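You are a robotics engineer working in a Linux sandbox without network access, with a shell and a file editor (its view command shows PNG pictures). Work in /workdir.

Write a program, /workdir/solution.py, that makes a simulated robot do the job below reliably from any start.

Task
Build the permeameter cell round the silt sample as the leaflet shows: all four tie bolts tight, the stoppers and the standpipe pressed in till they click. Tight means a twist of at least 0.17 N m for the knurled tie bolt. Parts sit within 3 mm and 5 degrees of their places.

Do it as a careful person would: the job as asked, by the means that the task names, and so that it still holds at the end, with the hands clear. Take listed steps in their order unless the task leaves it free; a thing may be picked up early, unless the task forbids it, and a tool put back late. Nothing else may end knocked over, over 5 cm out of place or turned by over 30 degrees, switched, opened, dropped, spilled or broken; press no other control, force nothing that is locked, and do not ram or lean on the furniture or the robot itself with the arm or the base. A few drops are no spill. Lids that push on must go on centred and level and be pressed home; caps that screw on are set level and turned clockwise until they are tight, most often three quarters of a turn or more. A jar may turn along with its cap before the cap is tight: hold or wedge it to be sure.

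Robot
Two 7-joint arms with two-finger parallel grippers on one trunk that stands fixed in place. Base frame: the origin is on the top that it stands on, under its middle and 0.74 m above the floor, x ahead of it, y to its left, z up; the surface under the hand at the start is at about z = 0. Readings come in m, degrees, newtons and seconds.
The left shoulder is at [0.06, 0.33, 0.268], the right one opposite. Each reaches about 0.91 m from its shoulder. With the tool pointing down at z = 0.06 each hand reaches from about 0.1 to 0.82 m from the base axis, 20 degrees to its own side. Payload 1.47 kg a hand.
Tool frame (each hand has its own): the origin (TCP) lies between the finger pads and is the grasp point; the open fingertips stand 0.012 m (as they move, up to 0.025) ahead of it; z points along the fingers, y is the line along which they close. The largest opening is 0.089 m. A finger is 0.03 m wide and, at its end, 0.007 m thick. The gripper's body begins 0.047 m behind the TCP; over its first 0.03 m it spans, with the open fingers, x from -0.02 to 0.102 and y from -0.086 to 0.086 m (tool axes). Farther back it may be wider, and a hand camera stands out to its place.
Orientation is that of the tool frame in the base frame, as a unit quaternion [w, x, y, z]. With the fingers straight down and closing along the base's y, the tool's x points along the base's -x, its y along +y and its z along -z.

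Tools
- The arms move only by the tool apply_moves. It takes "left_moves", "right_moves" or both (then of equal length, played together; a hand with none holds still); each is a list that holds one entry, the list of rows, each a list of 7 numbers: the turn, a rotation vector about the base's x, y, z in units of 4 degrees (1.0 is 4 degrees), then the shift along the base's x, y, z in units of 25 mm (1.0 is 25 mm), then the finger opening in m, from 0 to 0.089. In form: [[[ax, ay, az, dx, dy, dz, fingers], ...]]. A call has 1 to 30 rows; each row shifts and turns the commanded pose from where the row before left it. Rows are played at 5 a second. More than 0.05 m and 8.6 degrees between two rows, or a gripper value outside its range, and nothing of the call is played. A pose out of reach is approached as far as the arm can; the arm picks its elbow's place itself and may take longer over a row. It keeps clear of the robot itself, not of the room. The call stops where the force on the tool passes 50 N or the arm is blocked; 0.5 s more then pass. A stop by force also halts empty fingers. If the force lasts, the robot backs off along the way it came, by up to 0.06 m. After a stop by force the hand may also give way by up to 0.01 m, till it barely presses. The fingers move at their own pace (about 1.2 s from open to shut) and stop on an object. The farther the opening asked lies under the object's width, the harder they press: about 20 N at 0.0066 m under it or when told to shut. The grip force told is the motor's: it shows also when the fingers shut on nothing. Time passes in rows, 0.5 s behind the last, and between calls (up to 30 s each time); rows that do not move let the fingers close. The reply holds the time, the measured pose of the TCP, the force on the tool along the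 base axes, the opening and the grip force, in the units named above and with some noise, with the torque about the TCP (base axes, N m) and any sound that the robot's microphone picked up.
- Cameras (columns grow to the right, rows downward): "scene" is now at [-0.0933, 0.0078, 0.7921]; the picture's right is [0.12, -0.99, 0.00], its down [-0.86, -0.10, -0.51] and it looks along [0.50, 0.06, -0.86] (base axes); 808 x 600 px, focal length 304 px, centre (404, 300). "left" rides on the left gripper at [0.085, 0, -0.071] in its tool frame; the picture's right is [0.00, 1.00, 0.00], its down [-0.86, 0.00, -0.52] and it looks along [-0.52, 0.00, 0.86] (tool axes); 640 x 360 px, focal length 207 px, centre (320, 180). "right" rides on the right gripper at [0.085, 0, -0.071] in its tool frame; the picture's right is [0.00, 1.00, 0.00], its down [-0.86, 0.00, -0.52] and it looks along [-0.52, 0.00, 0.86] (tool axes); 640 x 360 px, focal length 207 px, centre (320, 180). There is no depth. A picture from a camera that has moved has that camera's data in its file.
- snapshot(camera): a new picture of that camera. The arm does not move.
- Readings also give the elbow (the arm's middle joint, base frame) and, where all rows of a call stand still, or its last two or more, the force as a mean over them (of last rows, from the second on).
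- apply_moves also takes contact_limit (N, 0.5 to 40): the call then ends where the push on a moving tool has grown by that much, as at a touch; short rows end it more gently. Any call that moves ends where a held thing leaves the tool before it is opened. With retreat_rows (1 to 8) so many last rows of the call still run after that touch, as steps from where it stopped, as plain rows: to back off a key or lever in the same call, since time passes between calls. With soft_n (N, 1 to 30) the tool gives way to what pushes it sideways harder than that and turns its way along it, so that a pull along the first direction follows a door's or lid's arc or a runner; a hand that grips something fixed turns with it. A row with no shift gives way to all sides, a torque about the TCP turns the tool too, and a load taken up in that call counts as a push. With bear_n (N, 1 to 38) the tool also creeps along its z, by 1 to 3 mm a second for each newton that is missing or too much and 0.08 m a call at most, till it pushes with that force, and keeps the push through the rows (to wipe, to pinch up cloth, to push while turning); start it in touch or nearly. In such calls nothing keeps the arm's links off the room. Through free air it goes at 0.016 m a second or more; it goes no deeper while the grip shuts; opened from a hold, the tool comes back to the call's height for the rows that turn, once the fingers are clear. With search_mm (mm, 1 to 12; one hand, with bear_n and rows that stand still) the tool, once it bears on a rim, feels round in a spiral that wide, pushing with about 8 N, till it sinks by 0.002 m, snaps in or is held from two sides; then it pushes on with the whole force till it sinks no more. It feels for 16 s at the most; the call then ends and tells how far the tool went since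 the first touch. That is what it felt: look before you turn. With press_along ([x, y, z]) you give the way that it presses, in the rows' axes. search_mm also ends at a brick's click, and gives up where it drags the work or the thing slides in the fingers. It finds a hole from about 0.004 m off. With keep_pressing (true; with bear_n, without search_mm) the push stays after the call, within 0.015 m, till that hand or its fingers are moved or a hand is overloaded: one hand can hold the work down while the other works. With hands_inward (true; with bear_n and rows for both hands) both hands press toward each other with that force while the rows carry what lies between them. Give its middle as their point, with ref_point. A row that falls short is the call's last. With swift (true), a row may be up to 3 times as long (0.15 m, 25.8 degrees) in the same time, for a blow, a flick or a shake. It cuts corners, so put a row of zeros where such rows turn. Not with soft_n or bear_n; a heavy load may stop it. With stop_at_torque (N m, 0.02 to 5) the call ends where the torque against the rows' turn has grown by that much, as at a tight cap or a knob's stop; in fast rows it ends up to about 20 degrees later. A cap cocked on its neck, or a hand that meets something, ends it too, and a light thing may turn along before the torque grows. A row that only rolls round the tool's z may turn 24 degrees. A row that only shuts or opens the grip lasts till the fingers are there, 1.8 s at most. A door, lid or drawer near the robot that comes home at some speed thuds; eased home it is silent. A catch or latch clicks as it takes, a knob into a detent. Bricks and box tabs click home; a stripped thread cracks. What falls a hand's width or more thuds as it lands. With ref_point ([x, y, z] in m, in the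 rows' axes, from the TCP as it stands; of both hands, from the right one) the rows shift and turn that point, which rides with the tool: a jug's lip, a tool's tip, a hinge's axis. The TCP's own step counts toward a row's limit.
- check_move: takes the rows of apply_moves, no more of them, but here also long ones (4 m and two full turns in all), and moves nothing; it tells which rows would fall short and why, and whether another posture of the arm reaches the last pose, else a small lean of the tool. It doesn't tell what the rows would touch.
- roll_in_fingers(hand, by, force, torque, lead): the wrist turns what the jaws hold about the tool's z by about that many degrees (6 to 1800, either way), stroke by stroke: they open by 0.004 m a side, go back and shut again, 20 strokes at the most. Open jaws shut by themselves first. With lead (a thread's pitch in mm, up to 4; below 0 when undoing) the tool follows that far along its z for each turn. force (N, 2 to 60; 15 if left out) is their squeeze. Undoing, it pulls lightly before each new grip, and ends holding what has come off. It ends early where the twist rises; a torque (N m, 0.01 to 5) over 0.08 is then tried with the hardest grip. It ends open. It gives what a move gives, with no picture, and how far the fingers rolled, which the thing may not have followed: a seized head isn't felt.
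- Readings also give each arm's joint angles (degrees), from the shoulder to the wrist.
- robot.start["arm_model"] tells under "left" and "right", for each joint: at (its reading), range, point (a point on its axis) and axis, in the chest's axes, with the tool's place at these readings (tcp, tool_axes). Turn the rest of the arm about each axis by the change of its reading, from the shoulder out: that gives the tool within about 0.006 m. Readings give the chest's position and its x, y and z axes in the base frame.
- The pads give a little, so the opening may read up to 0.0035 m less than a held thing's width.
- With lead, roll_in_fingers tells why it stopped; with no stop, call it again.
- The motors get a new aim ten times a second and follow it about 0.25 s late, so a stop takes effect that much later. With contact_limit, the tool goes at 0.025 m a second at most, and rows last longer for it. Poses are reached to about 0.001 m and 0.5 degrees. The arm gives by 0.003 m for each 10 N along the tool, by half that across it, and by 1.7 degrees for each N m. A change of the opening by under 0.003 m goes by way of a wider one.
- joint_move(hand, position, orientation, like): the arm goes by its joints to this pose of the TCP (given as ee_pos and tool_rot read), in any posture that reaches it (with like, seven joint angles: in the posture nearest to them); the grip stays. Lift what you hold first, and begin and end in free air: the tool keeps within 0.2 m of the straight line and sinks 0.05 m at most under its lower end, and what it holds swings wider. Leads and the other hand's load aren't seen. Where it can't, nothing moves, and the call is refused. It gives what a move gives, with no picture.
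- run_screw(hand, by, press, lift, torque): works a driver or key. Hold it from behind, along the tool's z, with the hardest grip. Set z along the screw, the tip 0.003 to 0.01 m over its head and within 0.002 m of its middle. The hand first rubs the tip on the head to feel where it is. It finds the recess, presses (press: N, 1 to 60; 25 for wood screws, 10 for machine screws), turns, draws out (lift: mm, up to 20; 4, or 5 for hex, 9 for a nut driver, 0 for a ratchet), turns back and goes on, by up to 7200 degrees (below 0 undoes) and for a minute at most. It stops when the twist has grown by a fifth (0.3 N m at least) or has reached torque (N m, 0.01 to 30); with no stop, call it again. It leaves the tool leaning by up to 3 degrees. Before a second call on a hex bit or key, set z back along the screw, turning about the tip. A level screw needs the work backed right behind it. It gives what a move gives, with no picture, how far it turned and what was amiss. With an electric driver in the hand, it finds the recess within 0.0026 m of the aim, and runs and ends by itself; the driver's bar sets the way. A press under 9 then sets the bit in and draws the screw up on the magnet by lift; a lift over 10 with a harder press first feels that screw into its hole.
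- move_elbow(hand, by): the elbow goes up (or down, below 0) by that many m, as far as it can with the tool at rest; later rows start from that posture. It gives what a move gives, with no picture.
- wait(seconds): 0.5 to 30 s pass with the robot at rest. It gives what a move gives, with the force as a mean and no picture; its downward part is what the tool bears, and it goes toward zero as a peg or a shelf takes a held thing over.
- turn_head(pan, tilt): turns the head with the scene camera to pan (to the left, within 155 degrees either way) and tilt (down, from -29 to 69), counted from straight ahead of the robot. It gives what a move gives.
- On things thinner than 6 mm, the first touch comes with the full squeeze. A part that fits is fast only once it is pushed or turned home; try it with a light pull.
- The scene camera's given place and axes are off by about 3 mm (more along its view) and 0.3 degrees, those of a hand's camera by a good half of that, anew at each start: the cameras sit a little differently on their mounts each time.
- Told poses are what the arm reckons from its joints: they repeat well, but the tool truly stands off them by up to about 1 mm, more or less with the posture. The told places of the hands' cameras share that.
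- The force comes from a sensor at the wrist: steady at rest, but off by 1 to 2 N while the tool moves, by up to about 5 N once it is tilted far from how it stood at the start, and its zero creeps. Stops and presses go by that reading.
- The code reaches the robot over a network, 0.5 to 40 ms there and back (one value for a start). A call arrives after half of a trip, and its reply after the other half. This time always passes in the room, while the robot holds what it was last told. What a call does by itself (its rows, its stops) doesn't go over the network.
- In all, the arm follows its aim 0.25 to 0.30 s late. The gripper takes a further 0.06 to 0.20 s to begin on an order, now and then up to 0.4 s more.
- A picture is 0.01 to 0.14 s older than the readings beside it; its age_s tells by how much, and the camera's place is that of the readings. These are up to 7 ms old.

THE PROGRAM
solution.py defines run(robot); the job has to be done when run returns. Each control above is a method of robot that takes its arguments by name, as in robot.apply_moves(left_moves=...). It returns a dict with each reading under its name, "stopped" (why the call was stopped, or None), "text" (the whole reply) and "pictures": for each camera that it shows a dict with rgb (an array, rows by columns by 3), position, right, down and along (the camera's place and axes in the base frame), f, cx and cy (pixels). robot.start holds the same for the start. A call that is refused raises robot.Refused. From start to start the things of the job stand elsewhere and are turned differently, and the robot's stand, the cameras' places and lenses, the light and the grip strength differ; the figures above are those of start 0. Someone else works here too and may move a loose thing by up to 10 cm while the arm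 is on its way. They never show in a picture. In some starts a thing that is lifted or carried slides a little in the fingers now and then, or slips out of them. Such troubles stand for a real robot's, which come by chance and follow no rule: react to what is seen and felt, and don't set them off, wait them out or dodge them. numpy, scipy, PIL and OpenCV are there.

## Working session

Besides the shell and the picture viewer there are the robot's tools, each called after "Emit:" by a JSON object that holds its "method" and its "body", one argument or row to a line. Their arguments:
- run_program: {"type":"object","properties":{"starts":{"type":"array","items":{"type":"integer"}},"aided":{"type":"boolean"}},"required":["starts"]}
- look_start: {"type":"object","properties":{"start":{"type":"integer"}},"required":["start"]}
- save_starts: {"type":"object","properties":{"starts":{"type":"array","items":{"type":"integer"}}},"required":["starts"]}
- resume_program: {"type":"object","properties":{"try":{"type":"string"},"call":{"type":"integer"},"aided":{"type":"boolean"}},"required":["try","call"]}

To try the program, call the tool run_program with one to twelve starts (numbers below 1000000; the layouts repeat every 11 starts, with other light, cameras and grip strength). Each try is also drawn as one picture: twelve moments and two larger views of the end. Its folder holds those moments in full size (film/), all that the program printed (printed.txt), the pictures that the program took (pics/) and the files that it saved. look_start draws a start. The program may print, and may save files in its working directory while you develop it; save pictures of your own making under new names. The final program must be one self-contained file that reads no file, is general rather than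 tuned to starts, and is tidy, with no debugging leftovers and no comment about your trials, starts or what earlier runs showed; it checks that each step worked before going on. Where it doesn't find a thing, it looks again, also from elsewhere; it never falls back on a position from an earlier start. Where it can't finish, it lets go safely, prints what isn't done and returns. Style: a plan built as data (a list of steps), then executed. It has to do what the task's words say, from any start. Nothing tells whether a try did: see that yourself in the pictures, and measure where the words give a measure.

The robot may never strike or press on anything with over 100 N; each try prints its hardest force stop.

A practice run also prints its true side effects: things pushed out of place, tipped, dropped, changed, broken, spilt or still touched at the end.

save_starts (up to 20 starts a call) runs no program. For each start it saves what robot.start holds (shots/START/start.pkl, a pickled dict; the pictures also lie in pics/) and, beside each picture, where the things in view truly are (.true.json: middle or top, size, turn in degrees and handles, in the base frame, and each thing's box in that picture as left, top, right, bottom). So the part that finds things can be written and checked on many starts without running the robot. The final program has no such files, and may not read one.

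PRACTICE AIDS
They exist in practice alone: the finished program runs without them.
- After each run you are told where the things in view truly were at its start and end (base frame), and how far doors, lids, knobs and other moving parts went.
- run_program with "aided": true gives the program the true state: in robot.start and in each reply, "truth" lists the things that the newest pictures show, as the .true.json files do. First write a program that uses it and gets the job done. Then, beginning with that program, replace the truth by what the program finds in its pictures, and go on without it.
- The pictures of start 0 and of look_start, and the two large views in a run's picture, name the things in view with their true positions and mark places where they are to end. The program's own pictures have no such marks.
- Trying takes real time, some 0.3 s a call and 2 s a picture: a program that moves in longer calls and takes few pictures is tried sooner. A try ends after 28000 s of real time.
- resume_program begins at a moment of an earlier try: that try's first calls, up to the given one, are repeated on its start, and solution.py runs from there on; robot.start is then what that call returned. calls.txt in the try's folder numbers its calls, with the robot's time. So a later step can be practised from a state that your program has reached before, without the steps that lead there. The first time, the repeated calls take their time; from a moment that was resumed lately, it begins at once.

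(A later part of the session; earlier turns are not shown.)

```bash
cd /workdir/dev; sed -n 1,460p p3_job.py
```

```text
# ---------------------------------------------------------------- the bench

CLEARANCE = 15
TRAY_RIM, LOW_PARTS, TALL_PARTS = 18, 62, 160       # the heights of what may stand anywhere
LEAFLET = Solid(pose_at(288, lean_y=-32) @ pose_at(x=-100), -100, 280, 100, 700)      # the room left to its stand
EASIEST_FIRST = [HEAD, RING, STONE, STOPPER, BUSH, BOLT, PIPE, GASKET, SPRING, COLLAR]


@dataclass(eq=False)
class Thing:
    part: Part
    pose: np.ndarray
    sure: bool = True           # whether its height and lean are known
    failed: tuple = ()          # the yaws at which a hand did not get it
    step: "Step" = None         # the step that built it in

    @property
    def body(self):
        return self.part.body(self.pose)

    @property
    def middle(self):
        return self.part.middle(self.pose)

    @property
    def is_askew(self):
        return tilt_of(self.pose) > 3

    @property
    def is_stored(self):
        return abs(self.pose[2, 3] - self.part.stored_at) < 2.5 and not self.is_askew

    @property
    def opening(self):
        """How far the fingers open round it."""
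        return self.part.width + self.part.room + 6 * self.is_askew

    def hand_on(self, yaw):
        """The hand that takes it at a yaw.

        A round part that is askew is taken from straight above, by its level diameter; a gasket then by its highest point.
        """
        part, (*place, _, lean_x, lean_y) = self.part, numbers_of(self.pose)
        if self.is_askew and part is not HEAD:
            uphill = self.pose[:3, :2] @ self.pose[2, :2] / np.linalg.norm(self.pose[2, :2])
            tips = pose_at(*self.middle + (part.aside or -7) * uphill - [0, 0, 7], yaw)
        else:
            height = part.tips if self.is_stored else max(part.tips, 0.6)
            tips = pose_at(*place, yaw, lean_x, lean_y) @ pose_at(y=part.aside, z=height, lean_y=part.lean)
        return numbers_of(tips @ pose_at(z=tips_ahead(part.width)), yaw)

    def skew(self, yaw):
        """How far from square on it the fingers of that hand would shut."""
        if not self.is_askew or self.part is HEAD:
            return 0.0
        off = yaw - bearing(self.pose[:2, 2])
        return wrap(off + 90, 180) if self.part.aside else wrap(off, 180) * np.linalg.norm(self.pose[:2, 2])


def bodies(things):
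    return [s for thing in things for s in thing.body]


def nearest(values, value):
    return min(values, key=lambda v: abs(v - value))


def row_yaw(things):
    """The direction of the line that some things stand on."""
    places = np.array([thing.pose[:2, 3] for thing in things])
    return bearing(np.linalg.svd(places - places.mean(0))[2][0])


class Bench:
    """What is known to stand on the bench."""

    def __init__(self, base):
        self.cell, self.loose, self.rack = [Thing(BASE, base)], [], []
        self.tray_yaw, self.homes = None, []        # homes: the things as they were first found in the trays

    @property
    def base(self):
        return self.cell[0].pose

    def built(self, part):
        return next((thing for thing in self.cell if thing.part is part), None)

    def lying(self, part):
        return [thing for thing in self.loose if thing.part is part]

    def solids(self, without=None):
        """The bodies of all things but one; a bolt is left out with its rack."""
        things = [thing for thing in self.cell + self.loose if thing is not without]
        return bodies(things) + ([] if without and without.part is BOLT else self.rack)

    def shift_cell(self, thing, pose):
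        """Takes a new pose of a thing of the cell, and of all that was built on it."""
        shift = pose @ inverse(thing.pose)
        for other in self.cell[self.cell.index(thing):]:
            other.pose = shift @ other.pose

    def take_inventory(self, looks, wanted):
        """Finds the wanted parts in the trays, from groups of views, each with its middle."""
        self.loose = []
        for part in sorted(wanted, key=EASIEST_FIRST.index):
            known = self.solids(Thing(part, None))
            hits = [(*hit, views) for views, middle in looks
                    for hit in search(views, part, [part.stored_at], middle, 240, known, in_tray=True)]
            found = []
            for score, pose, views in sorted(hits, key=lambda hit: -hit[0]):
                if score > 0.68 and len(found) < wanted[part] and all(apart(pose, t.pose) > 1.5 * part.radius for t in found):
                    height = fit(views, part, pose, (5, 5, 5, 0, 0, 0), known).pose[2, 3]
                    found.append(Thing(part, pose, sure=abs(height - part.stored_at) < 4.5))
                    note("   found", part.name, round(score, 2), pose[:2, 3], round(height - part.stored_at, 1))
            self.loose += found
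            if all(home.part is not part for home in self.homes):
                self.homes += map(replace, found)
            self.infer_holders()

    def infer_holders(self):
        """Takes the bolts' rack and the direction of the gaskets' rest from the parts that they hold."""
        bolts, gaskets = ([thing for thing in self.lying(part) if thing.is_stored] for part in (BOLT, GASKET))
        if len(bolts) >= max(2, len(self.rack)):
            self.rack = [Solid(pose_at(*bolt.pose[:2, 3], 0, row_yaw(bolts)), 0, 131, 27, 12) for bolt in bolts]
        if len(gaskets) == 2 and self.tray_yaw is None:
            self.tray_yaw = row_yaw(gaskets)

    def is_vacant(self, middles, without=None):
        """Whether a part's middle can be at some points, beside all that is known."""
        others = [thing.middle for thing in self.cell + self.loose if thing is not without]
        return np.all([LEAFLET.gap(middles) > 5] + [s.gap(middles) > -4 for s in self.solids(without)]
                      + [np.linalg.norm(middles - other, axis=-1) > 12 for other in others], axis=0)

    def has_room(self, thing, pose):
        """Whether a thing can be in a pose, without reaching into anything that is known."""
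        part = thing.part
        core = apply(pose, np.vstack([spots(share * part.height, 0.7 * part.solids[-1].half_x) for share in (0.2, 0.8)]))
        return self.is_vacant(part.middle(pose), thing) and all(s.gap(core).min() > -3 for s in [*self.solids(thing), LEAFLET])

    def resting_places(self, part, around):
        """Where a part may have come to rest: round a point on the bench or in a tray, or on the cell."""
        places = [grid(around, 171, {2, max(2, part.stored_at - 2)}, 3)]
        for s in bodies(self.cell) if apart(pose_at(*around), self.base) < 240 else ():
            top = grid(s.pose[:2, 3], np.hypot(s.half_x, s.half_y or 0), [s.top], 3)
            places.append(top[s.gap(top) < 1])
        places = np.vstack(places)
        return places[self.is_vacant(places + [0, 0, min(part.radius, part.height / 2)], Thing(part, None))]

    def free_spots(self, part):
        """Poses on the floor of the trays that parts have left, and that have room for this one."""
        spots = [home.pose for home in self.homes if home.part.stored_at == TRAY_FLOOR and home.part.radius > part.radius - 8]
        return [spot for spot in spots if all(s.gap(apply(spot, (0, 0, 8))) > min(part.radius + 8, 50) for s in self.solids())]

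    def crowding(self, hand, opening, without=None):
        """A measure of how near a hand comes to things; zero where it is well clear."""
        shell = apply(pose_at(*hand), hand_shell(opening))
        return sum(max(0.0, 10 - s.gap(shell).min()) ** 2 for s in [*self.solids(without), LEAFLET])

    def clear_heights(self, hands, points, floor):
        """For some places of a hand: how high it must be for points that ride with it to pass over all things."""
        riding = np.array([apply(pose_at(*hand[:2], 0, *hand[3:]), points) for hand in hands])
        under = np.full(riding.shape[:2], float(floor))
        for s in self.solids():
            near = s.gap(riding * [1, 1, 0] + [0, 0, s.top]) < CLEARANCE
            under[near] = np.maximum(under[near], s.top)
        return (under - riding[..., 2]).max(1) + CLEARANCE

    def way(self, start, goal, points, floor):
        """Places on a way that rises straight up, keeps just clear of all things, and comes straight down."""
        count = int(np.ceil(max(np.hypot(*(goal - start)[:2]) / 30, (abs(goal - start)[3:]).sum() / 7.9, 1)))
        places = np.linspace(start, goal, 3 * count + 1)
        heights = maximum_filter1d(self.clear_heights(places, points, floor), 9, mode="nearest")
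        heights[[0, -1]] = np.maximum(heights[[0, -1]], (start[2], goal[2]))
        places[:, 2] = np.minimum(np.maximum.accumulate(heights), np.maximum.accumulate(heights[::-1])[::-1])
        places[:, 2] = maximum_filter1d(places[:, 2], 3, mode="nearest")
        return [*places[::3], *[goal] * int(places[-1, 2] > goal[2])]


# ---------------------------------------------------------------- the job

SIDES = {"right": -1, "left": 1}
TRAY_MIDDLES = [(470, -280), (470, 280)]                # ahead of the robot, and to the left of the base
OTHER_MIDDLES = [(470, -110), (470, 110), (600, -280), (600, 280), (470, -390), (470, 390)]
ROUND_LOOKS = [(90, -40), (30, 65), (-85, 5)]           # places of the hand: ahead of a middle, and outward
PARKED = (480, 330, 330)
NUDGES = [(1.2, 0), (-1.2, 0), (0, 1.2), (0, -1.2), (2.4, 0), (-2.4, 0), (0, 2.4), (0, -2.4)]
THREAD_PITCH, STROKE, TORQUE = 1.0, 300, 0.24
TRIES = 5


@dataclass
class Load:
    """A part in a hand."""
    arm: Arm
    thing: Thing
    grasp: np.ndarray           # where the hand took it
    taken: np.ndarray           # its pose in the hand then
    shown: float = 0.0          # how far below that the camera then showed it
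    slid: float = 0.0           # how far it has slid down since

    @property
    def pose(self):
        return self.taken @ pose_at(z=-self.slid)

    @property
    def origin(self):
        return (self.arm.pose @ self.pose)[:3, 3]

    @property
    def points(self):
        return np.vstack([s.faces() for s in self.thing.part.body(self.pose)])

    @property
    def righting_lean(self):
        """How far the hand must lean for the part to fall onto its foot when it is let go."""
        part, tilt = self.thing.part, np.degrees(np.arctan2(self.pose[0, 2], self.pose[2, 2]))
        safe = np.degrees(np.arctan2(2 * part.radius, part.height)) - 22
        tilt -= 180 * (part.reversible and tilt > 72)
        return np.clip(np.clip(tilt, -safe, safe) - tilt, -30, 65)

    def is_held(self):
        fits = abs(self.arm.width - self.thing.part.width) < (9 if self.thing.is_askew else 2.5)
        return fits and self.arm.reading("gripper_force") > 3

    def slide_in(self, view):
        return slide_of(view, self.thing.part, self.arm.pose @ self.taken)

    def watch(self, view):
        slid = self.slide_in(view) - self.shown
        self.slid = slid if slid > 1.8 else 0.0
        note("slid", round(slid, 1))


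class Job:
    def __init__(self, robot):
        self.robot, self.todo = robot, list(PLAN)
        self.arms = {side: Arm(robot, side) for side in SIDES}
        self.bench = self.active = self.load = self.lost_at = None

    # ---- getting about

    def use(self, side):
        """The arm of that side, at ease and with the other out of its way."""
        if self.active and self.active.side != side:
            self.park(self.active)
        self.active = self.arms[side]
        self.ease(self.active)
        return self.active

    def ease(self, arm):
        """Unwinds an arm, if it needs that, well over all things."""
        if arm.is_wound:
            top = max(TALL_PARTS, *(s.top for s in self.bench.solids()))
            arm.move(shifted(arm.aim, z=max(0.0, top + 85 - arm.aim[2])))
            arm.unwind(arm.aim[:3] + [*arm.strain(arm.aim * [1, 1, 1, 1, 0, 0]), 0])

    def side_of(self, place):
        return "left" if place[1] > self.bench.base[1, 3] else "right"

    def side_for(self, thing):
        """The side that a thing is taken from: its own, or near the cell that of its tray."""
        home = next((home for home in self.bench.homes if home.part is thing.part), thing)
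        return self.side_of(0.8 * thing.middle + 0.2 * home.middle)

    def park(self, arm):
        x, out, z = PARKED
        self.travel(arm, np.array([x, SIDES[arm.side] * out + self.bench.base[1, 3], z, arm.home_yaw, 0, 0]), floor=TALL_PARTS)

    def travel(self, arm, goal, opening=None, floor=LOW_PARTS):
        """Goes to the goal over all that is in the way; a load is carried low, so that it can't fall far."""
        points = np.vstack([hand_shell(arm.opening), hand_shell(opening or arm.opening)])
        if self.load:
            points, floor = np.vstack([points, self.load.points]), TRAY_RIM
        arm.move(*self.bench.way(arm.aim, goal, points, floor), opening=opening, still=2)

    def look_from(self, arm, hand, floor=LOW_PARTS):
        """A view from a place, or from as near it as leaves the hand reach and room."""
        hand = shifted(hand, *arm.strain(hand))
        while self.bench.crowding(hand, arm.opening):
            hand = shifted(hand, z=20)
        self.travel(arm, hand, floor=floor)
        return arm.view()

    def look_at(self, arm, point, distance, yaw):
        place = point - apply(pose_at(yaw=yaw), CAMERA_AT + distance * CAMERA_ALONG)
        return self.look_from(arm, np.array([*place, yaw, 0, 0]))

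    def look_round(self, middle):
        """Views of the bench round a place, from three sides."""
        arm = self.use(self.side_of(middle))
        places = [(np.clip(middle[0] + x, 370, 640), middle[1] + SIDES[arm.side] * out) for x, out in ROUND_LOOKS]
        return [self.look_from(arm, np.array([*place, 220, arm.home_yaw, 0, 0]), TALL_PARTS) for place in places]

    def awkwardness(self, arm, hand, opening, without=None):
        """A measure of how little room and reach a hand has at a place, and of how far it is turned."""
        strain = np.linalg.norm(arm.strain(hand))
        return self.bench.crowding(hand, opening, without) + 2 * strain + abs(hand[3] - arm.home_yaw - 5) / 100

    def best_yaw(self, arm, hand_at, opening, yaws, without=None):
        return min(yaws, key=lambda yaw: self.awkwardness(arm, hand_at(yaw), opening, without))

    @staticmethod
    def yaws(arm, along=None):
        """The yaws that a hand may work at; with along, only those that lay its x along that direction."""
        if along is None:
            return list(arm.home_yaw + np.arange(-90, 91, 7.5))
        turn = wrap(along - arm.home_yaw, 180)
        return [arm.home_yaw + t for t in (turn - 180, turn, turn + 180) if abs(t) < 125]

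    # ---- finding things

    def locate_base(self):
        """Finds the base roughly."""
        views = [View(picture) for picture in self.robot.start["pictures"].values()] if self.active is None else []
        for pan in (None, 0, 20, -20):
            if pan is not None:
                for arm in self.arms.values():
                    arm.move(np.array([*arm.aim[:2], PARKED[2], *arm.aim[3:]]),
                             np.array([*np.multiply(PARKED, (1, SIDES[arm.side], 1)), arm.home_yaw, 0, 0]))
                self.robot.turn_head(pan=pan, tilt=60)
                views = [View(self.robot.snapshot(camera=c)["pictures"][c]) for c in ("scene", *SIDES)]
            fits = [found for found in map(find_base, views) if found]
            if fits:
                return max(fits, key=lambda f: f.match).pose
        raise Trouble("the base does not show")

    def prepare(self, step):
        """Finds the base, and with its help how each hand's camera truly sits."""
        self.bench = Bench(self.locate_base())
        for arm in self.arms.values():
            self.park(arm)
        for side in SIDES:
            arm, views = self.use(side), []
            for distance, turn in ((300, 0), (220, 90), (220, -90)):
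                views.append(self.look_at(arm, apply(self.bench.base, (0, 0, 25)), distance, arm.home_yaw + turn))
                found = find_base(views[-1])
                self.bench.cell[0].pose = found.pose if found else self.bench.base
            arm.mount, self.bench.cell[0].pose = calibrate(views)
            note("calibrated", side, arm.mount, numbers_of(self.bench.base))

    def wanted(self):
        """How many parts of each kind are still to be fetched."""
        return Counter(step.part for step in self.todo if step.part and step is not self.bench.cell[-1].step)

    def lacks(self, part):
        return len(self.bench.lying(part)) < self.wanted()[part]

    def middles(self, places):
        return [np.array([x, self.bench.base[1, 3] + y]) for x, y in places]

    def survey(self, step=None):
        """Finds the parts that are still to be built in: in the trays, else anywhere."""
        middles = sorted(self.middles(TRAY_MIDDLES), key=lambda m: self.side_of(m) != self.active.side)
        looks = [(self.look_round(middle), middle) for middle in middles]
        self.bench.take_inventory(looks, self.wanted())
        for middle in [*middles, *self.middles(OTHER_MIDDLES)]:
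            missing = list(filter(self.lacks, self.wanted()))
            if missing:
                views = looks.pop(0)[0] if looks else self.look_round(middle)
                for part in missing:
                    self.look_for(part, views, middle)

    def look_for(self, part, views, middle):
        """Finds parts of a kind that lie out of their places, and makes sure of them from nearer by."""
        known, tried = self.bench.solids(Thing(part, None)), []
        hits = find_astray(views, part, self.bench.resting_places(part, middle), known, 40)
        note("look for", part.name, middle, [(round(s, 2), part.middle(p), round(tilt_of(p))) for s, p in hits[:4]])
        for thing in (Thing(part, pose) for score, pose in hits if score > 0.33):
            is_new = all(np.linalg.norm(thing.middle - other) > 15 for other in tried)
            if self.lacks(part) and len(tried) < 3 and is_new and self.bench.has_room(thing, thing.pose):
                tried.append(thing.middle)
                if self.pin_down(thing):
                    self.bench.loose.append(thing)
                    self.bench.infer_holders()

    def pin_down(self, thing):
        """Takes a thing's height and lean too, from three sides; returns whether it is there."""
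        part, known = thing.part, self.bench.solids(thing)
        arm = self.use(self.side_for(thing))
        views = [self.look_at(arm, thing.middle + [0, 0, part.height / 2], 175, arm.home_yaw + turn) for turn in (-75, 0, 75)]
        foot = max(0.0, thing.middle[2] - part.height / 2)
        hits = find_astray(views, part, grid(thing.middle, 12, np.arange(max(0.0, foot - 24), foot + 8, 3), 3), known)
        note("pinned", part.name, [(round(s, 2), part.middle(p), round(tilt_of(p))) for s, p in hits[:3]])
        for score, pose in hits:
            if score > 0.47 and self.bench.has_room(thing, pose):
                thing.pose, thing.sure = levelled(views, part, pose, known), True
                return True
        return False

    def find(self, part):
        """Looks for a part that was lost: near where it last was, then everywhere."""
        if self.lost_at is not None and self.lacks(part):
            middle, self.lost_at = self.lost_at, None
            self.look_for(part, self.look_round(middle), middle)
            if self.lacks(part):
                self.survey()
        elif not self.bench.lying(part):
            self.survey()
        if not self.bench.lying(part):
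            raise Trouble(f"no {part.name} is to be seen")

    def watch_cell(self, arm, view):
        """Takes the pose of the top plate of the cell from a view; where it is gone, looks for it."""
        plate = self.bench.built(HEAD) or self.bench.cell[0]
        held = self.load.thing.part.body(arm.pose @ self.load.pose)
        blocks = held + bodies(self.bench.cell[self.bench.cell.index(plate) + 1:])
        found = fit([view], plate.part, plate.pose, (2, 2, 0.05, 1 if plate.part is HEAD else 0.4, 0, 0), blocks, (4.0, 3.0, 2.0, 1.5))
        note("cell", plate.part.name, numbers_of(found.pose)[:4], numbers_of(inverse(plate.pose) @ found.pose)[:4], round(found.match, 2), round(found.seen, 2))
        if found.match > 0.55:
            return self.bench.shift_cell(plate, pose_at(*found.pose[:2, 3], plate.pose[2, 3], yaw_of(found.pose)))
        for turn in (0, 70, -70):
            view = self.look_at(arm, apply(plate.pose, (0, 0, 25)), 260 - self.load.pose[2, 3], arm.home_yaw + turn)
            fits = find_head(view, plate.pose[2, 3]) if plate.part is HEAD else [find_base(view)]
            if fits and fits[0] and fits[0].match > 0.5:
                self.bench.shift_cell(plate, facing(fits[0].pose, plate.pose))
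                break
        raise Trouble(f"the {plate.part.name} is not where it was")

    # ---- taking things

    def grasp_for(self, thing, near=None):
        """Where a hand takes a thing, and how awkward that is; with near, at about that yaw."""
        arm = self.arms[self.side_for(thing)]

        def cost(yaw):
            failures = sum(abs(yaw - failed) < 40 for failed in thing.failed)
            return self.awkwardness(arm, thing.hand_on(yaw), thing.opening, thing) + thing.skew(yaw) ** 2 / 3 + 150 * failures

        yaws = self.yaws(arm, {HEAD: yaw_of(thing.pose), GASKET: self.bench.tray_yaw if thing.is_stored else None}.get(thing.part))
        yaw = min(yaws, key=cost) if near is None else nearest(yaws, near)
        return thing.hand_on(yaw), cost(yaw)

    def approach(self, thing):
        """Brings a hand over a thing, and takes its place anew from there; returns whether it is still there."""
        known = self.bench.solids(thing)
        for _ in range(2):
            if not thing.sure and not self.pin_down(thing):
                break
            arm = self.use(self.side_for(thing))
            self.travel(arm, shifted(self.grasp_for(thing)[0], z=55), thing.opening)
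            if thing.is_askew:
                return True
            views, part = [arm.view()], thing.part if thing.is_stored else thing.part.astray
            hits = search(views, part, [thing.pose[2, 3]], thing.pose[:2, 3], 14, known) + [evidence(views, part, thing.pose, known)]
            score, pose = max(hits, key=lambda hit: hit[0])
            note("close look", part.name, round(score, 2), numbers_of(pose)[:4], round(apart(pose, thing.pose), 1), self.grasp_for(thing))
            thing.sure = score > 0.35 and apart(pose, thing.pose) < 4
            if thing.sure:
                thing.pose = pose
                return True
        return False

    def reach_round(self, arm, hand, width):
        """Feels down to the place for a grip; returns how far short of it the fingers have to shut."""
        if arm.feel(arm.aim[2] - hand[2], 4):
            arm.move(shifted(arm.aim, z=tips_ahead(width) - tips_ahead(arm.opening) + 0.5))
        return arm.aim[2] - hand[2]
```

```bash
cd /workdir/dev; sed -n 460,880p p3_job.py; cat devtail.py xrun.py
```

```text
    def pose_in_hand(self, arm, thing):
        """A thing's pose between fingers that have shut on it, which centres it and sets it straight."""
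        if thing.is_askew:
            return inverse(arm.pose) @ thing.pose
        numbers = numbers_of(thing.pose)
        numbers[3] = self.bench.tray_yaw if thing.part is RING and self.bench.tray_yaw is not None else arm.aim[3]
        x, _, z, yaw, _, lean = numbers_of(inverse(arm.pose) @ pose_at(*numbers))
        return pose_at(x, -thing.part.aside, z, yaw, 0, lean)

    def take_up(self, part):
        """Takes up a part of that kind as it lies."""
        self.find(part)
        thing = min(self.bench.lying(part), key=lambda t: (len(t.failed), round(self.grasp_for(t)[1] / 20), apart(t.pose, self.bench.base)))
        if not self.approach(thing):
            self.bench.loose.remove(thing)
            self.lost_at = thing.middle[:2]
            raise Trouble(f"the {part.name} is not where it was")
        arm = self.active
        grasp = self.grasp_for(thing, arm.aim[3])[0]
        free = max(s.top for s in thing.body) + tips_ahead(part.width) - grasp[2]       # the length in the fingers
        thing.sure, thing.failed = False, (*thing.failed, grasp[3])
        arm.align(shifted(grasp, z=min(free + 8, 55)), (0, 0, 0))
        if self.reach_round(arm, grasp, part.width) > (9 if thing.is_askew else min(6, free - 2)):
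            raise Trouble(f"the fingers met something on their way round the {part.name}")
        arm.set_opening(part.width - part.squeeze)
        load = Load(arm, thing, arm.aim.copy(), self.pose_in_hand(arm, thing))
        if not load.is_held():
            arm.set_opening(thing.opening)
            raise Trouble(f"the fingers did not get the {part.name}")
        self.load = load
        self.bench.loose.remove(thing)
        load.shown = 0.0 if thing.is_askew else load.slide_in(arm.view())
        note("taken", numbers_of(load.taken), arm.width, "shown", round(load.shown, 1))
        arm.move(shifted(arm.aim, z=25), pace=10)

    def set_right(self):
        """Lets a load that is askew fall onto its foot on a free spot."""
        load, arm, thing = self.load, self.load.arm, self.load.thing
        points = np.vstack([hand_shell(arm.opening), load.points])

        def hand_at(spot, yaw):
            turn = pose_at(yaw=yaw) @ pose_at(lean_y=load.righting_lean)
            height = TRAY_FLOOR - apply(turn, points)[:, 2].min()
            return numbers_of(pose_at(*spot[:2, 3] - thing.part.middle(turn @ load.pose)[:2], height) @ turn, yaw)

        choices = [(spot, hand_at(spot, yaw)) for spot in self.bench.free_spots(thing.part)
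                   for yaw in self.yaws(arm, yaw_of(spot) if thing.part is HEAD else None)]
        if not choices:
            raise Trouble(f"there is no room to set the {thing.part.name} right")
        spot, hand = min(choices, key=lambda choice: self.awkwardness(arm, choice[1], thing.opening))
        note("set right", spot[:2, 3], load.righting_lean, hand, self.awkwardness(arm, hand, thing.opening))
        self.travel(arm, shifted(hand, z=12))
        self.check_load()
        arm.feel(50, 4)
        arm.play(arm.rows_at_rest(6, thing.opening))
        self.load = None
        self.bench.loose.append(Thing(thing.part, spot, sure=False))

    def fetch(self, part):
        """Gets a part of that kind upright in a hand."""
        for _ in range(4):
            if self.load is None:
                self.take_up(part)
            if not self.load.thing.is_askew:
                return
            self.set_right()
        raise Trouble(f"the {part.name} does not stay upright")

    # ---- placing things

    def seat_of(self, step):
        """The pose that a step's part is to end in."""
        plate = self.bench.built(step.on).pose
        return pose_at(*apply(plate, (*step.seat[:2], 0))[:2], step.seat[2], yaw_of(plate))

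    def hand_for(self, step, yaw):
        """Where the hand stands when its load is on the seat."""
        load = self.load
        seat = pose_at(*self.seat_of(step)[:3, 3], yaw + yaw_of(load.pose))
        return numbers_of(seat @ inverse(load.pose), yaw)

    def check_load(self):
        if not self.load.is_held():
            raise Trouble(f"the {self.load.thing.part.name} slipped out of the fingers")

    def bring(self, step):
        """Fetches the step's part and lines it up over its seat."""
        self.fetch(step.part)
        load, arm, part = self.load, self.load.arm, step.part

        def yaws():
            return self.yaws(arm, yaw_of(self.seat_of(step)) - yaw_of(load.pose) if part in (HEAD, RING) else None)

        yaw = self.best_yaw(arm, lambda y: self.hand_for(step, y), part.width + part.room, yaws())
        self.travel(arm, shifted(self.hand_for(step, yaw), z=step.entry))
        self.check_load()
        view = arm.view()
        load.watch(view)
        self.watch_cell(arm, view)
        arm.align(shifted(self.hand_for(step, nearest(yaws(), yaw)), z=step.entry - 6), load.pose[:3, 3])
        note("lined up", self.load.origin - self.seat_of(step)[:3, 3])
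        return arm

    def lower(self, step, limit, proud, beyond):
        """Feels the load down to its seat, and round about where it stays more than proud over it.

        Returns whether it is surely down: one that has slid in the fingers only seems to stay up.
        """
        load, arm, stops = self.load, self.load.arm, []
        middle = pose_at(*arm.aim)

        def sink(nudge):
            if stops:
                above = shifted(arm.aim, z=3)
                arm.move(above, np.array([*apply(middle, (*nudge, 0))[:2], *above[2:]]))
            arm.feel(load.origin[2] - step.seat[2] + beyond, limit)
            self.check_load()
            if not stops and load.origin[2] - step.seat[2] > proud:
                load.watch(arm.view())
            note("lowered", bool(arm.reply["stopped"]), round(load.origin[2] - step.seat[2], 1), arm.reading("force"))
            return load.origin[2] - step.seat[2]

        for nudge in [(0, 0), *NUDGES]:
            over = sink(nudge)
            if over < proud:
                return over + load.slid < proud
            stops.append((over + 0.8 * any(nudge), nudge))
        if sink(min(stops)[1]) > proud + 8:
            raise Trouble(f"the {step.part.name} does not go down to its seat")
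        return False

    def let_go(self, step):
        """Opens the fingers, and counts the part to the cell."""
        self.load.arm.set_opening(step.part.width + step.part.room)
        self.load = None
        self.bench.cell.append(Thing(step.part, self.seat_of(step), step=step))

    def strike_off(self):
        """Counts the part last let go as lost."""
        self.lost_at = self.bench.cell.pop().pose[:2, 3]

    def is_placed(self, step):
        return self.bench.cell[-1].step is step

    def looks_seated(self, thing):
        """Rises from a part that was set down, and looks whether it sits right."""
        arm, part = self.active, thing.part
        clear = thing.pose[2, 3] + max(part.tips + 45, part.height + 10) + tips_ahead(part.width)
        arm.move(shifted(arm.aim, z=max(0.0, clear - arm.aim[2])), pace=15, still=2)
        found = fit([arm.view()], part, thing.pose, (3, 3, 0.05, 3 * (part is HEAD), 0, 0))
        note("placed", part.name, numbers_of(inverse(thing.pose) @ found.pose)[:4], round(found.match, 2), round(found.seen, 2))
        off, turn = apart(found.pose, thing.pose), wrap(yaw_of(found.pose) - yaw_of(thing.pose))
        if part is HEAD and found.match > 0.6:
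            thing.pose = pose_at(*found.pose[:2, 3], thing.pose[2, 3], yaw_of(found.pose))
        return found.match > 0.45 and off < 2.5 and abs(turn) < 3

    def over_top(self, thing):
        """Brings the fingertips over a thing's top; returns the hand's height at which they should meet it."""
        arm, part = self.active, thing.part
        hand = np.array([*thing.pose[:2, 3], thing.pose[2, 3] + part.height + tips_ahead(part.feeler), arm.aim[3], 0, 0])
        arm.move(shifted(arm.aim, z=max(0.0, hand[2] + 14 - arm.aim[2])), shifted(hand, z=14), opening=part.feeler, still=3)
        return hand[2]

    def probe(self, thing, beyond=2.5):
        """Feels for a thing's top; returns how far over its place that is, or None if nothing is met."""
        arm, height = self.active, self.over_top(thing)
        met = arm.feel(14 + beyond, 2.5)
        over = arm.pose[2, 3] - height
        arm.move(shifted(arm.aim, z=12))
        note("probed", thing.part.name, met, round(over, 1))
        return over if met else None

    def centre(self, step):
        """Pushes a part toward the middle of its seat, with the fingers on either side of it."""
        arm, part, seat = self.active, step.part, self.seat_of(step)
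        width = part.width if part is HEAD else 2 * part.radius

        def hand_at(yaw):
            return np.array([*seat[:2, 3], seat[2, 3] + part.tips + tips_ahead(width), yaw, 0, 0])

        yaws = self.yaws(arm, yaw_of(seat)) if part is HEAD else [y for y in self.yaws(arm) if 65 < abs(y - arm.aim[3]) < 115]
        hand = hand_at(self.best_yaw(arm, hand_at, width + 12, yaws, self.bench.cell[-1]))
        self.travel(arm, shifted(hand, z=part.height - part.tips + 14), width + 12)
        if self.reach_round(arm, hand, width) < 6:
            hand, across = arm.aim, apply(pose_at(yaw=hand[3]), (0, 0.8, 0))
            arm.set_opening(width + 0.5)
            arm.move(shifted(hand, *across), shifted(hand, *-across), hand)
            arm.set_opening(width + 12)

    def settle(self, step, felt_down):
        """Makes sure that the part last set down is on its seat, and helps it there."""
        thing = self.bench.cell[-1]
        for helped in range(5):
            looks_right = self.looks_seated(thing)
            if looks_right and felt_down:
                return
            over = self.probe(thing, 0.0 if thing.part is BUSH and looks_right else 2.5)    # spare the loose head plate
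            if over is None and not looks_right:
                break
            if (over or 0) < 1.8 and (looks_right or helped > 1):
                return
            self.centre(step)
            felt_down = False
        self.strike_off()
        raise Trouble(f"the {thing.part.name} is not on its seat")

    # ---- the kinds of step

    def set_down(self, step, sure=True, **feeling):
        felt_down = False
        if not self.is_placed(step):
            self.bring(step)
            felt_down = self.lower(step, **feeling)
            self.let_go(step)
        self.settle(step, sure and felt_down)

    def stack(self, step):
        """Sets a part down on the one before."""
        self.set_down(step, limit=3, proud=2.8, beyond=3)

    def drop_round(self, step):
        """Lets a gasket down over a stone, till the inner finger rests on that, and drops it round it."""
        self.set_down(step, sure=False, limit=3, proud=17, beyond=0)

    def set_in(self, step):
        """Sets a bush in its hole, without pushing on the loose head plate."""
        self.set_down(step, limit=2, proud=2.2, beyond=-0.3)

    def insert(self, step):
        """Passes a bolt through its bush into its socket."""
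        if not self.is_placed(step):
            self.bring(step)
            self.lower(step, limit=2.5, proud=12, beyond=3)
            self.let_go(step)
        elif self.probe(self.bench.cell[-1]) is None:
            self.strike_off()
            raise Trouble("the bolt is not in its socket")

    def plug(self, step):
        """Presses a part into its port till it clicks."""
        if not self.is_placed(step):
            arm = self.bring(step)
            arm.clicked = False
            self.lower(step, limit=3, proud=8, beyond=0)
            for force, options in ((7, {}), (11, {"search_mm": 3})):
                if not arm.clicked:
                    arm.bear(force, **options)
                    note("pressed", force, arm.clicked, self.load.origin - self.seat_of(step)[:3, 3], arm.reading("force"))
            if not arm.clicked and self.load.origin[2] - step.seat[2] > 4:
                raise Trouble(f"the {step.part.name} does not enter its port")
            self.let_go(step)
        arm, thing = self.active, self.bench.cell[-1]
        if not arm.clicked:
            self.over_top(thing)
            arm.feel(17, 3)
            arm.bear(22)
        if not self.looks_seated(thing) or not arm.clicked:
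            over = self.probe(thing)
            if over is None:
                self.strike_off()
            if over is None or over > 1.5:
                arm.clicked = False
                raise Trouble(f"the {step.part.name} is not home")

    # ---- the bolts

    def bolt_at(self, corner):
        return next(thing for thing in self.bench.cell if thing.part is BOLT and thing.step.seat[:2] == corner)

    def grip_on(self, bolt):
        """The place of the hand that holds a bolt's knob."""
        return np.array([*bolt.pose[:2, 3], bolt.pose[2, 3] + BOLT.tips + tips_ahead(BOLT.width)])

    def reach_knob(self, bolt):
        """Brings the open fingers round a bolt's knob."""
        arm, grip = self.use(self.active.side), self.grip_on(bolt)
        if np.linalg.norm(grip - arm.aim[:3]) > 4:
            hand = np.array([*grip, arm.mid_wrist + np.clip(arm.wrist_angle, -100, 100), 0, 0])
            arm.move(shifted(arm.aim, z=max(0.0, grip[2] + 28 - arm.aim[2])), shifted(hand, z=28), opening=BOLT.width + BOLT.room)
            if arm.feel(28, 5):
                raise Trouble("the fingers met something on their way round a knob")
        return arm

    def run_down(self, step):
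        """Spins a bolt down to the step's height with long strokes, and feels that it has got there."""
        bolt = self.bolt_at(step.seat[:2])
        way = bolt.pose[2, 3] - step.seat[2]
        strokes = int(np.ceil(way / THREAD_PITCH * 360 / STROKE - 0.1))
        for _ in range(strokes):
            arm, turn, grip = self.reach_knob(bolt), way / THREAD_PITCH * 360 / strokes, self.grip_on(bolt)
            start = np.array([*grip, arm.mid_wrist + turn / 2, 0, 0])
            rows = arm.rows_to(np.array([*grip, arm.aim[3], 0, 0])) + arm.rows_to(start)
            rows += arm.rows_at_rest(1, BOLT.width - BOLT.squeeze) + arm.rows_to(start - [0, 0, way / strokes, turn, 0, 0])
            stopped = arm.play(rows + arm.rows_at_rest(1, BOLT.width + 7))
            arm.take_stock(0.5)
            if stopped:
                arm.set_opening(BOLT.width + BOLT.room)
                raise Trouble(f"the stroke was stopped ({stopped})")
            bolt.pose = pose_at(z=-way / strokes) @ bolt.pose
        if way > 2:
            over = self.probe(bolt)
            if over is None:
                raise Trouble("the knob is not to be felt")
            bolt.pose = pose_at(z=over) @ bolt.pose
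            if over > 1.5:
                raise Trouble("the bolt did not go down as it was turned")

    def tighten(self, step):
        """Goes round the bolts crosswise, a little at a time, till each is tight and the others stay so."""
        tight = 0
        for corner in islice(cycle(CORNERS), 24):
            bolt = self.bolt_at(corner)
            arm = self.reach_knob(bolt)
            arm.reply = self.robot.roll_in_fingers(hand=arm.side, by=240, lead=THREAD_PITCH, torque=TORQUE)
            arm.take_stock()
            arm.opening, rolled = arm.width, arm.reply["fingers rolled"]
            bolt.pose = pose_at(z=-THREAD_PITCH * rolled / 360) @ bolt.pose
            note("tightened", corner, rolled, arm.reply["stopped"], round(bolt.pose[2, 3], 1))
            tight = 0 if "torque" not in str(arm.reply["stopped"]) else tight + 1 if rolled < 35 else 1
            if tight == len(CORNERS):
                self.bench.built(HEAD).pose[2, 3] = step.seat[2]
                return
        raise Trouble("the bolts do not come tight")

    # ---- when things go wrong

    def recover(self):
        """Takes stock of what the working hand holds, and lifts it clear."""
        arm = self.active
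        if arm:
            arm.take_stock()
            arm.play(arm.rows_at_rest(4))
            if self.load and not self.load.is_held():
                place, source = self.load.origin[:2], self.load.thing.middle[:2]
                self.let_go(self.todo[0])
                if apart(pose_at(*place), self.bench.cell[-1].pose) > 15:      # else it may have dropped onto its seat
                    self.strike_off()
                    self.lost_at = 0.75 * place + 0.25 * source
            arm.play(arm.rows_to(shifted(arm.aim, z=20), 10))
            arm.take_stock()

    def put_back(self):
        """Puts what is held back where it was taken from."""
        arm, thing = self.load.arm, self.load.thing
        self.travel(arm, shifted(self.load.grasp, z=thing.part.height))
        arm.feel(thing.part.height + 2, 3)
        arm.set_opening(thing.opening)
        self.load = None

    def attempt(self, words, action, *arguments):
        """Tries an action, and again where it fails; returns whether it worked."""
        for _ in range(TRIES):
            try:
                note("STEP", words)
                action(self, *arguments)
                return True
            except (Trouble, self.robot.Refused) as trouble:
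                print(f"{words}: {trouble}")
                note("TROUBLE", trouble)
                self.recover()
        return False

    def withdraw(self):
        """Puts back what is held, and gets the working hand clear."""
        if self.load:
            self.put_back()
        if self.active:
            self.park(self.active)

    def carry_out(self):
        while self.todo and self.attempt(self.todo[0].words, self.todo[0].action, self.todo[0]):
            self.todo.pop(0)
        self.attempt("withdraw", Job.withdraw)
        print("Not done: " + ", ".join(step.words for step in self.todo) if self.todo else "The cell is built.")


# ---------------------------------------------------------------- the plan

@dataclass(frozen=True, eq=False)
class Step:
    words: str
    action: Callable
    part: Part = None           # the part that the step builds in
    on: Part = BASE             # the plate in whose axes its seat is given
    seat: tuple = (0, 0, 0)     # x and y in those axes, and the height over the bench
    entry: float = 20           # how far over the seat the part arrives


def at_corners(words, action, height, **more):
    return [Step(f"{words} {k}", action, on=HEAD, seat=(*corner, height), **more) for k, corner in enumerate(CORNERS, 1)]


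PLAN = [
    Step("find the base", Job.prepare),
    Step("find the parts", Job.survey),
    Step("lay the lower stone", Job.stack, STONE, seat=(0, 0, 21)),
    Step("put on the lower gasket", Job.drop_round, GASKET, seat=(0, 0, 25), entry=25),
    Step("stand the sample ring", Job.stack, RING, seat=(0, 0, 30)),
    Step("lay the upper stone", Job.stack, STONE, seat=(0, 0, 82)),
    Step("put on the upper gasket", Job.drop_round, GASKET, seat=(0, 0, 86), entry=25),
    Step("stand the spring", Job.stack, SPRING, seat=(0, 0, 95), entry=16),
    Step("put on the collar", Job.stack, COLLAR, seat=(0, 0, 91), entry=54),
    Step("put on the head plate", Job.stack, HEAD, seat=(0, 0, 130.8)),
    *at_corners("set in bush", Job.set_in, 140.5, part=BUSH),
    *chain(*zip(at_corners("put in bolt", Job.insert, 30.8, part=BOLT, entry=139),
                at_corners("start bolt", Job.run_down, 26.7))),
    *at_corners("snug bolt", Job.run_down, 25.9),
    *at_corners("draw down bolt", Job.run_down, 25.1),
    Step("tighten the bolts", Job.tighten, seat=(0, 0, 129.9)),
    Step("press in stopper 1", Job.plug, STOPPER, HEAD, (-PORT_PITCH, 0, 158), entry=23),
    Step("press in stopper 2", Job.plug, STOPPER, HEAD, (PORT_PITCH, 0, 158), entry=23),
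    Step("press in the standpipe", Job.plug, PIPE, HEAD, (0, 0, 158), entry=38),
]


def run(robot):
    Job(robot).carry_out()


# ================= development only =================
import pickle as _pickle, time as _time, re as _re
np.set_printoptions(precision=2, suppress=True, linewidth=200)
class Spy:
    def __init__(s, robot, first=0):
        s._r = robot; s.start = robot.start; s.Refused = robot.Refused; s.log = []; s.n = first; s.f = open('trace.txt', 'w'); s.states = {}
    def note(s, *a):
        print(*a, file=s.f); s.f.flush()
    def __getattr__(s, name):
        if name.startswith('_'): raise AttributeError(name)
        fn = getattr(s._r, name)
        def call(**kw):
            r = fn(**kw); s.n += 1
            s.log.append((s.n, name, kw, r))
            h = kw.get('hand') or ('left' if 'left_moves' in kw else 'right')
            if name == 'snapshot': s.note(s.n, 'snap', kw['camera'], 'pic', sum(1 for l in s.log if l[1] == 'snapshot'))
            else:
                q = r[h + '_tool_rot']; P = pose_at(*1000 * np.array(r[h + '_ee_pos'])); P[:3, :3] = Rotation.from_quat(np.roll(q, -1)).as_matrix() * [-1, 1, -1]
                extra = [l[:70] for l in r['text'].split('\n') if not _re.match(r'(left_|right_|time_s|chest|head pan|left joints|right joints)', l) and l.strip()]
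                s.note(s.n, 't%.0f' % r['time_s'], h[0], name[:5], len(kw[h + '_moves'][0]) if h + '_moves' in kw else '', {k: v for k, v in kw.items() if not k.endswith('moves') and k != 'hand'} or '',
                       np.round(numbers_of(P, 180), 1).tolist(), 'F', r[h + '_force'], 'Tz', r[h + '_wrist_torque'][2], 'w %.1f' % (1000 * r[h + '_gripper_width']), 'g', r[h + '_gripper_force'], '| '.join(extra)[:400])
            return r
        return call
    def dump(s):
        _pickle.dump({'start': s.start, 'log': s.log, 'states': s.states}, open('log.pkl', 'wb'))

_SPY=[None]
def note(*a):
    if _SPY[0]: _SPY[0].note('   #', *a)

_run=run
def run(robot):
    import copy
    spy=_SPY[0]=Spy(robot)
    try: _run(spy)
    finally: spy.dump()
```

```bash
cd /workdir/runs; grep -n '#' 022_start52/trace.txt | head -60 | cut -c1-260; for s in 51 53 54; do echo == $s; ls 022_start$s; tail -3 022_start$s/trace.txt | cut -c1-250; done; free -m
```

```text
1:   # STEP find the base
10:   # calibrated right [-0.05  0.91 -2.08  0.01  0.04 -0.  ] [ 449.87  -84.75    0.   -108.57    0.      0.  ]
18:   # calibrated left [-0.35 -1.48 -2.05  0.18  0.03 -0.  ] [ 449.44  -84.59    0.   -108.88    0.      0.  ]
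19:   # STEP find the parts
33:   #    found head plate 0.9 [575.34 264.98] 3.0
34:   #    found sample ring 0.94 [ 429.1  -303.81] -0.3
35:   #    found porous stone 1.0 [ 591.91 -402.81] 0.8
36:   #    found porous stone 1.0 [ 588.74 -298.7 ] 0.4
37:   #    found stopper 1.0 [424.53 207.82] -0.6
38:   #    found stopper 1.0 [426.02 267.89] -0.0
39:   #    found bolt bush 1.0 [487.45 347.65] 0.2
40:   #    found bolt bush 0.99 [486.28 293.52] 0.7
41:   #    found bolt bush 0.98 [484.88 239.61] 0.8
42:   #    found bolt bush 0.95 [483.59 185.48] 0.3
43:   #    found tie bolt 0.98 [354.02 350.24] -1.6
44:   #    found tie bolt 0.97 [352.31 242.48] -1.2
45:   #    found tie bolt 0.93 [350.89 189.07] -1.6
46:   #    found tie bolt 0.93 [352.91 296.31] -1.3
47:   #    found rubber gasket 0.86 [ 513.73 -404.87] -0.7
48:   #    found rubber gasket 0.84 [ 510.78 -301.06] -0.6
49:   #    found cell spring 0.93 [ 432.   -407.66] 0.3
50:   #    found cell collar 0.82 [ 352.57 -357.91] -0.8
51:   # look for standpipe [470.   195.41] [(np.float32(0.47), array([425.29, 275.82,  43.26]), 69), (np.float32(0.46), array([435.4 , 273.14,  11.93]), 101), (np.float32(0.45), array([450.5 , 281.51,  45.64]), 67), (np.float32(0.45), array([391.25, 345.6 ,  6
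59:   # pinned standpipe [(np.float32(0.47), array([434.94, 273.08,  13.8 ]), 97), (np.float32(0.47), array([417.13, 272.83,  12.98]), 97), (np.float32(0.46), array([413.46, 274.67,   8.59]), 102)]
60:   # levelled [np.float32(0.032418504), np.float32(0.4748142)] 0 [446.7  200.54   5.1 ] 96.75276302002378
61:   # STEP lay the lower stone
65:   # close look porous stone 0.75 [ 589.01 -298.78    4.      0.  ] 0.3 (array([ 588.74, -298.7 ,   29.94, -172.5 ,    0.  ,    0.  ]), np.float64(0.025))
71:   # taken [ -0.16  -0.   -25.6    0.06   0.    -0.21] 43.5 shown -0.1
75:   # slid -0.5
76:   # cell base [ 449.91  -84.68    0.01 -108.64] [-0.07  0.48  0.01  0.24] 0.95 0.59
80:   # lined up [ 0.9  -0.74 13.5 ]
83:   # slid -0.2
84:   # lowered True 3.5 [-0.2 -0.3 -0.3]
87:   # lowered True 3.5 [ 0.1 -0.2  0. ]
90:   # lowered True 2.5 [-0.3 -0.5  0.6]
94:   # placed porous stone [-0.83  0.22 -0.    0.  ] 0.77 1.0
95:   # STEP put on the lower gasket
98:   # close look rubber gasket 0.71 [ 510.38 -300.8    12.      0.  ] 0.5 (array([ 533.87, -300.4 ,   33.41,  -88.38,    0.  ,    0.  ]), np.float64(0.866243280353118))
103:   # taken [  0.68 -23.1  -20.93   0.     0.    -0.08] 11.6 shown -0.4
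107:   # slid 0.3
108:   # cell base [ 449.41  -84.23    0.   -108.7 ] [-0.27 -0.62  0.   -0.06] 0.85 0.52
110:   # lined up [-0.15 -0.13 18.41]
112:   # lowered True 13.5 [ 0.  -0.2  0.5]
116:   # placed rubber gasket [-0.44  0.67 -0.01  0.  ] 0.81 0.86
120:   # probed rubber gasket True 0.5
121:   # STEP stand the sample ring
124:   # close look sample ring 0.7 [ 428.81 -302.81    4.      0.  ] 1.0 (array([ 429.1 , -303.81,   51.99, -172.5 ,    0.  ,    0.  ]), np.float64(0.025))
130:   # taken [ -0.1   -0.   -47.9  -95.94  -0.    -0.01] 53.6 shown -0.0
134:   # slid -0.1
135:   # cell base [ 450.11  -84.31    0.01 -108.56] [-0.14  0.69  0.01  0.14] 0.99 0.67
139:   # lined up [ 0.41 -0.29 14.1 ]
141:   # lowered True 0.2 [ 0.4 -0.2 -3. ]
145:   # placed sample ring [-0.5   0.28  0.    0.  ] 0.88 1.0
146:   # STEP lay the upper stone
149:   # close look porous stone 0.75 [ 591.59 -402.95    4.      0.  ] 0.4 (array([ 591.91, -402.81,   29.94, -172.5 ,    0.  ,    0.  ]), np.float64(0.025))
155:   # taken [ -0.34  -0.   -25.9   -0.07   0.    -0.02] 43.5 shown -0.2
159:   # slid 1.0
160:   # cell base [ 449.94  -84.16    0.   -108.5 ] [-0.09 -0.22  0.    0.06] 0.97 0.75
162:   # lined up [ 0.45 -0.14 13.7 ]
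164:   # lowered True 2.0 [-0.3 -0.3  0.7]
== 51
pics
printed.txt
solution.py
trace.txt
187 t304 l apply 1  [407.2, 16.4, 172.5, 149.7, 0.0, 0.1] F [0.2, -0.3, 0.2] Tz 0.0 w 30.8 g 0.0 
188 t306 l apply 5  [407.3, 16.1, 217.3, 149.7, 0.0, 0.1] F [0.2, 0.0, 0.0] Tz 0.01 w 30.8 g 0.0 
189 snap left pic 53
== 53
pics
printed.txt
solution.py
trace.txt
186 t306 l apply 1  [394.9, 1.7, 171.9, 150.0, -0.1, 0.1] F [0.4, 0.3, -0.4] Tz -0.01 w 31.3 g 0.0 
187 t308 l apply 5  [395.1, 1.5, 216.6, 150.0, -0.1, 0.1] F [0.5, 0.1, -0.5] Tz -0.01 w 31.3 g 0.0 
188 snap left pic 52
== 54
pics
printed.txt
solution.py
trace.txt
182 t291 l apply 3  [466.9, 308.6, 63.1, 187.8, -0.1, -0.0] F [-0.2, -0.1, 0.1] Tz 0.0 w 18.9 g 13.0 
183 t296 l apply 19  [470.5, -3.4, 191.7, 165.1, 0.0, 0.1] F [-0.2, -0.3, 0.2] Tz 0.01 w 18.9 g 13.2 
184 snap left pic 51
               total        used        free      shared  buff/cache   available
Mem:            3984         361        3043          13         811        3623
Swap:              0           0           0
```

```bash
cd /workdir/dev; cat t_v.py brief.sh t_post.py; grep -n 'standpipe' ../runs/022_start52/trace.txt | cut -c1-300; cat ../runs/022_start52/printed.txt | cut -c1-300
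```

```text
import pickle,re,sys,time
exec(open('p1_vision.py').read()+open('p2_arm.py').read()+open('p3_job.py').read())
from geo import sheet
np.set_printoptions(precision=2,suppress=True,linewidth=160)
def note(*a): pass
def nums(s): return np.array([float(x) for x in re.findall(r'-?\d+\.?\d*(?:e-?\d+)?',s.replace('float64','').replace('float32',''))])
def views_of(run):
    T=open(f'../runs/{run}/trace.txt').read().split('\n'); D=pickle.load(open(f'../runs/{run}/log.pkl','rb')); V={}; last={}
    M={s:nums([l for l in T if 'calibrated '+s in l][-1]) for s in SIDES}
    for n,name,kw,r in D['log']:
        if name=='snapshot' and kw['camera'] in SIDES:
            s=kw['camera']; V[n]=(r['pictures'][s],M[s][:6],last,s,r.get('truth'))
        elif name!='snapshot': last=r
    def view(n):
        p,m,r,s,t=V[n]; a=Arm.__new__(Arm); a.reply,a.side=r,s
        v=View(p,m,[f.moved(a.pose) for f in fingers(a.width)]); v.truth=t; v.hand=a.pose; return v
    return view,sorted(V),pose_at(*M['left'][6:10])
def crop(v,c,half=60,z=4):
    u,w=v.project(np.array(c,float)); im=np.asarray(v.picture['rgb'])
    return cv2.resize(cv2.getRectSubPix(im,(2*half,2*half),(float(u),float(w))),None,fx=z,fy=z,interpolation=cv2.INTER_CUBIC)
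grep -E "STEP|PIN|TROUBLE|set right|look for|joint|leant|placed|probed|FORCED" $1/trace.txt | sed -e 's/np.float64//g; s/np.float32//g; s/array//g; s/  */ /g' | cut -c1-${2:-210}
import pickle,sys,numpy as np
np.set_printoptions(precision=0,suppress=True,linewidth=200)
run,side,every=sys.argv[1],sys.argv[2],int(sys.argv[3])
D=pickle.load(open(f'../runs/{run}/log.pkl','rb')); k=0
lo,hi=(int(sys.argv[4]),int(sys.argv[5])) if len(sys.argv)>4 else (0,9999)
print('start',D['start'][side+'_joint angles'],D['start'][side+'_elbow'])
for n,name,kw,r in D['log']:
    if name=='apply_moves' and side+'_moves' in kw and len(kw[side+'_moves'][0])>7 and lo<=n<=hi:
        k+=1
        if k%every==0 or r['stopped'] and 'force' not in r['stopped']: print(n,1000*np.array(r[side+'_ee_pos']),np.array(r[side+'_joint angles']),'elbow',1000*np.array(r[side+'_elbow']),(r['stopped'] or '')[25:75])
51:   # look for standpipe [470.   195.41] [(np.float32(0.47), array([425.29, 275.82,  43.26]), 69), (np.float32(0.46), array([435.4 , 273.14,  11.93]), 101), (np.float32(0.45), array([450.5 , 281.51,  45.64]), 67), (np.float32(0.45), array([391.25, 345.6 ,  66.26]), 43)]
59:   # pinned standpipe [(np.float32(0.47), array([434.94, 273.08,  13.8 ]), 97), (np.float32(0.47), array([417.13, 272.83,  12.98]), 97), (np.float32(0.46), array([413.46, 274.67,   8.59]), 102)]
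612:   # STEP press in the standpipe
618:   # STEP press in the standpipe
625:   # pinned standpipe [(np.float32(0.53), array([417.48, 271.96,  14.62]), 98), (np.float32(0.46), array([422.75, 271.69,  40.86]), 74), (np.float32(0.42), array([427.92, 286.01,  62.26]), 48)]
631:   # STEP press in the standpipe
637:   # STEP press in the standpipe
644:   # pinned standpipe [(np.float32(0.51), array([417.24, 270.95,  14.1 ]), 102), (np.float32(0.46), array([433.16, 269.8 ,  13.28]), 103), (np.float32(0.45), array([420.22, 270.27,  30.69]), 82)]
650:   # TROUBLE the fingers met something on their way round the standpipe
653:   # STEP press in the standpipe
660:   # pinned standpipe [(np.float32(0.49), array([416.53, 270.23,  13.4 ]), 102), (np.float32(0.49), array([432.8 , 268.42,  13.71]), 102), (np.float32(0.46), array([432.78, 271.53,  46.69]), 68)]
668:   # TROUBLE the fingers met something on their way round the standpipe
press in the standpipe: the left hand did not arrive (out of reach)
press in the standpipe: the left hand did not arrive (stopped in row 8 (left hand): the force on the tool passed its limit at 50 N (the readings are from after the stop); the commanded pose is now the measured one)
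press in the standpipe: the left hand did not arrive (stopped in row 2 (left hand): the force on the tool passed its limit at 50 N (the readings are from after the stop); the commanded pose is now the measured one)
press in the standpipe: the fingers met something on their way round the standpipe
press in the standpipe: the fingers met something on their way round the standpipe
Not done: press in the standpipe
```

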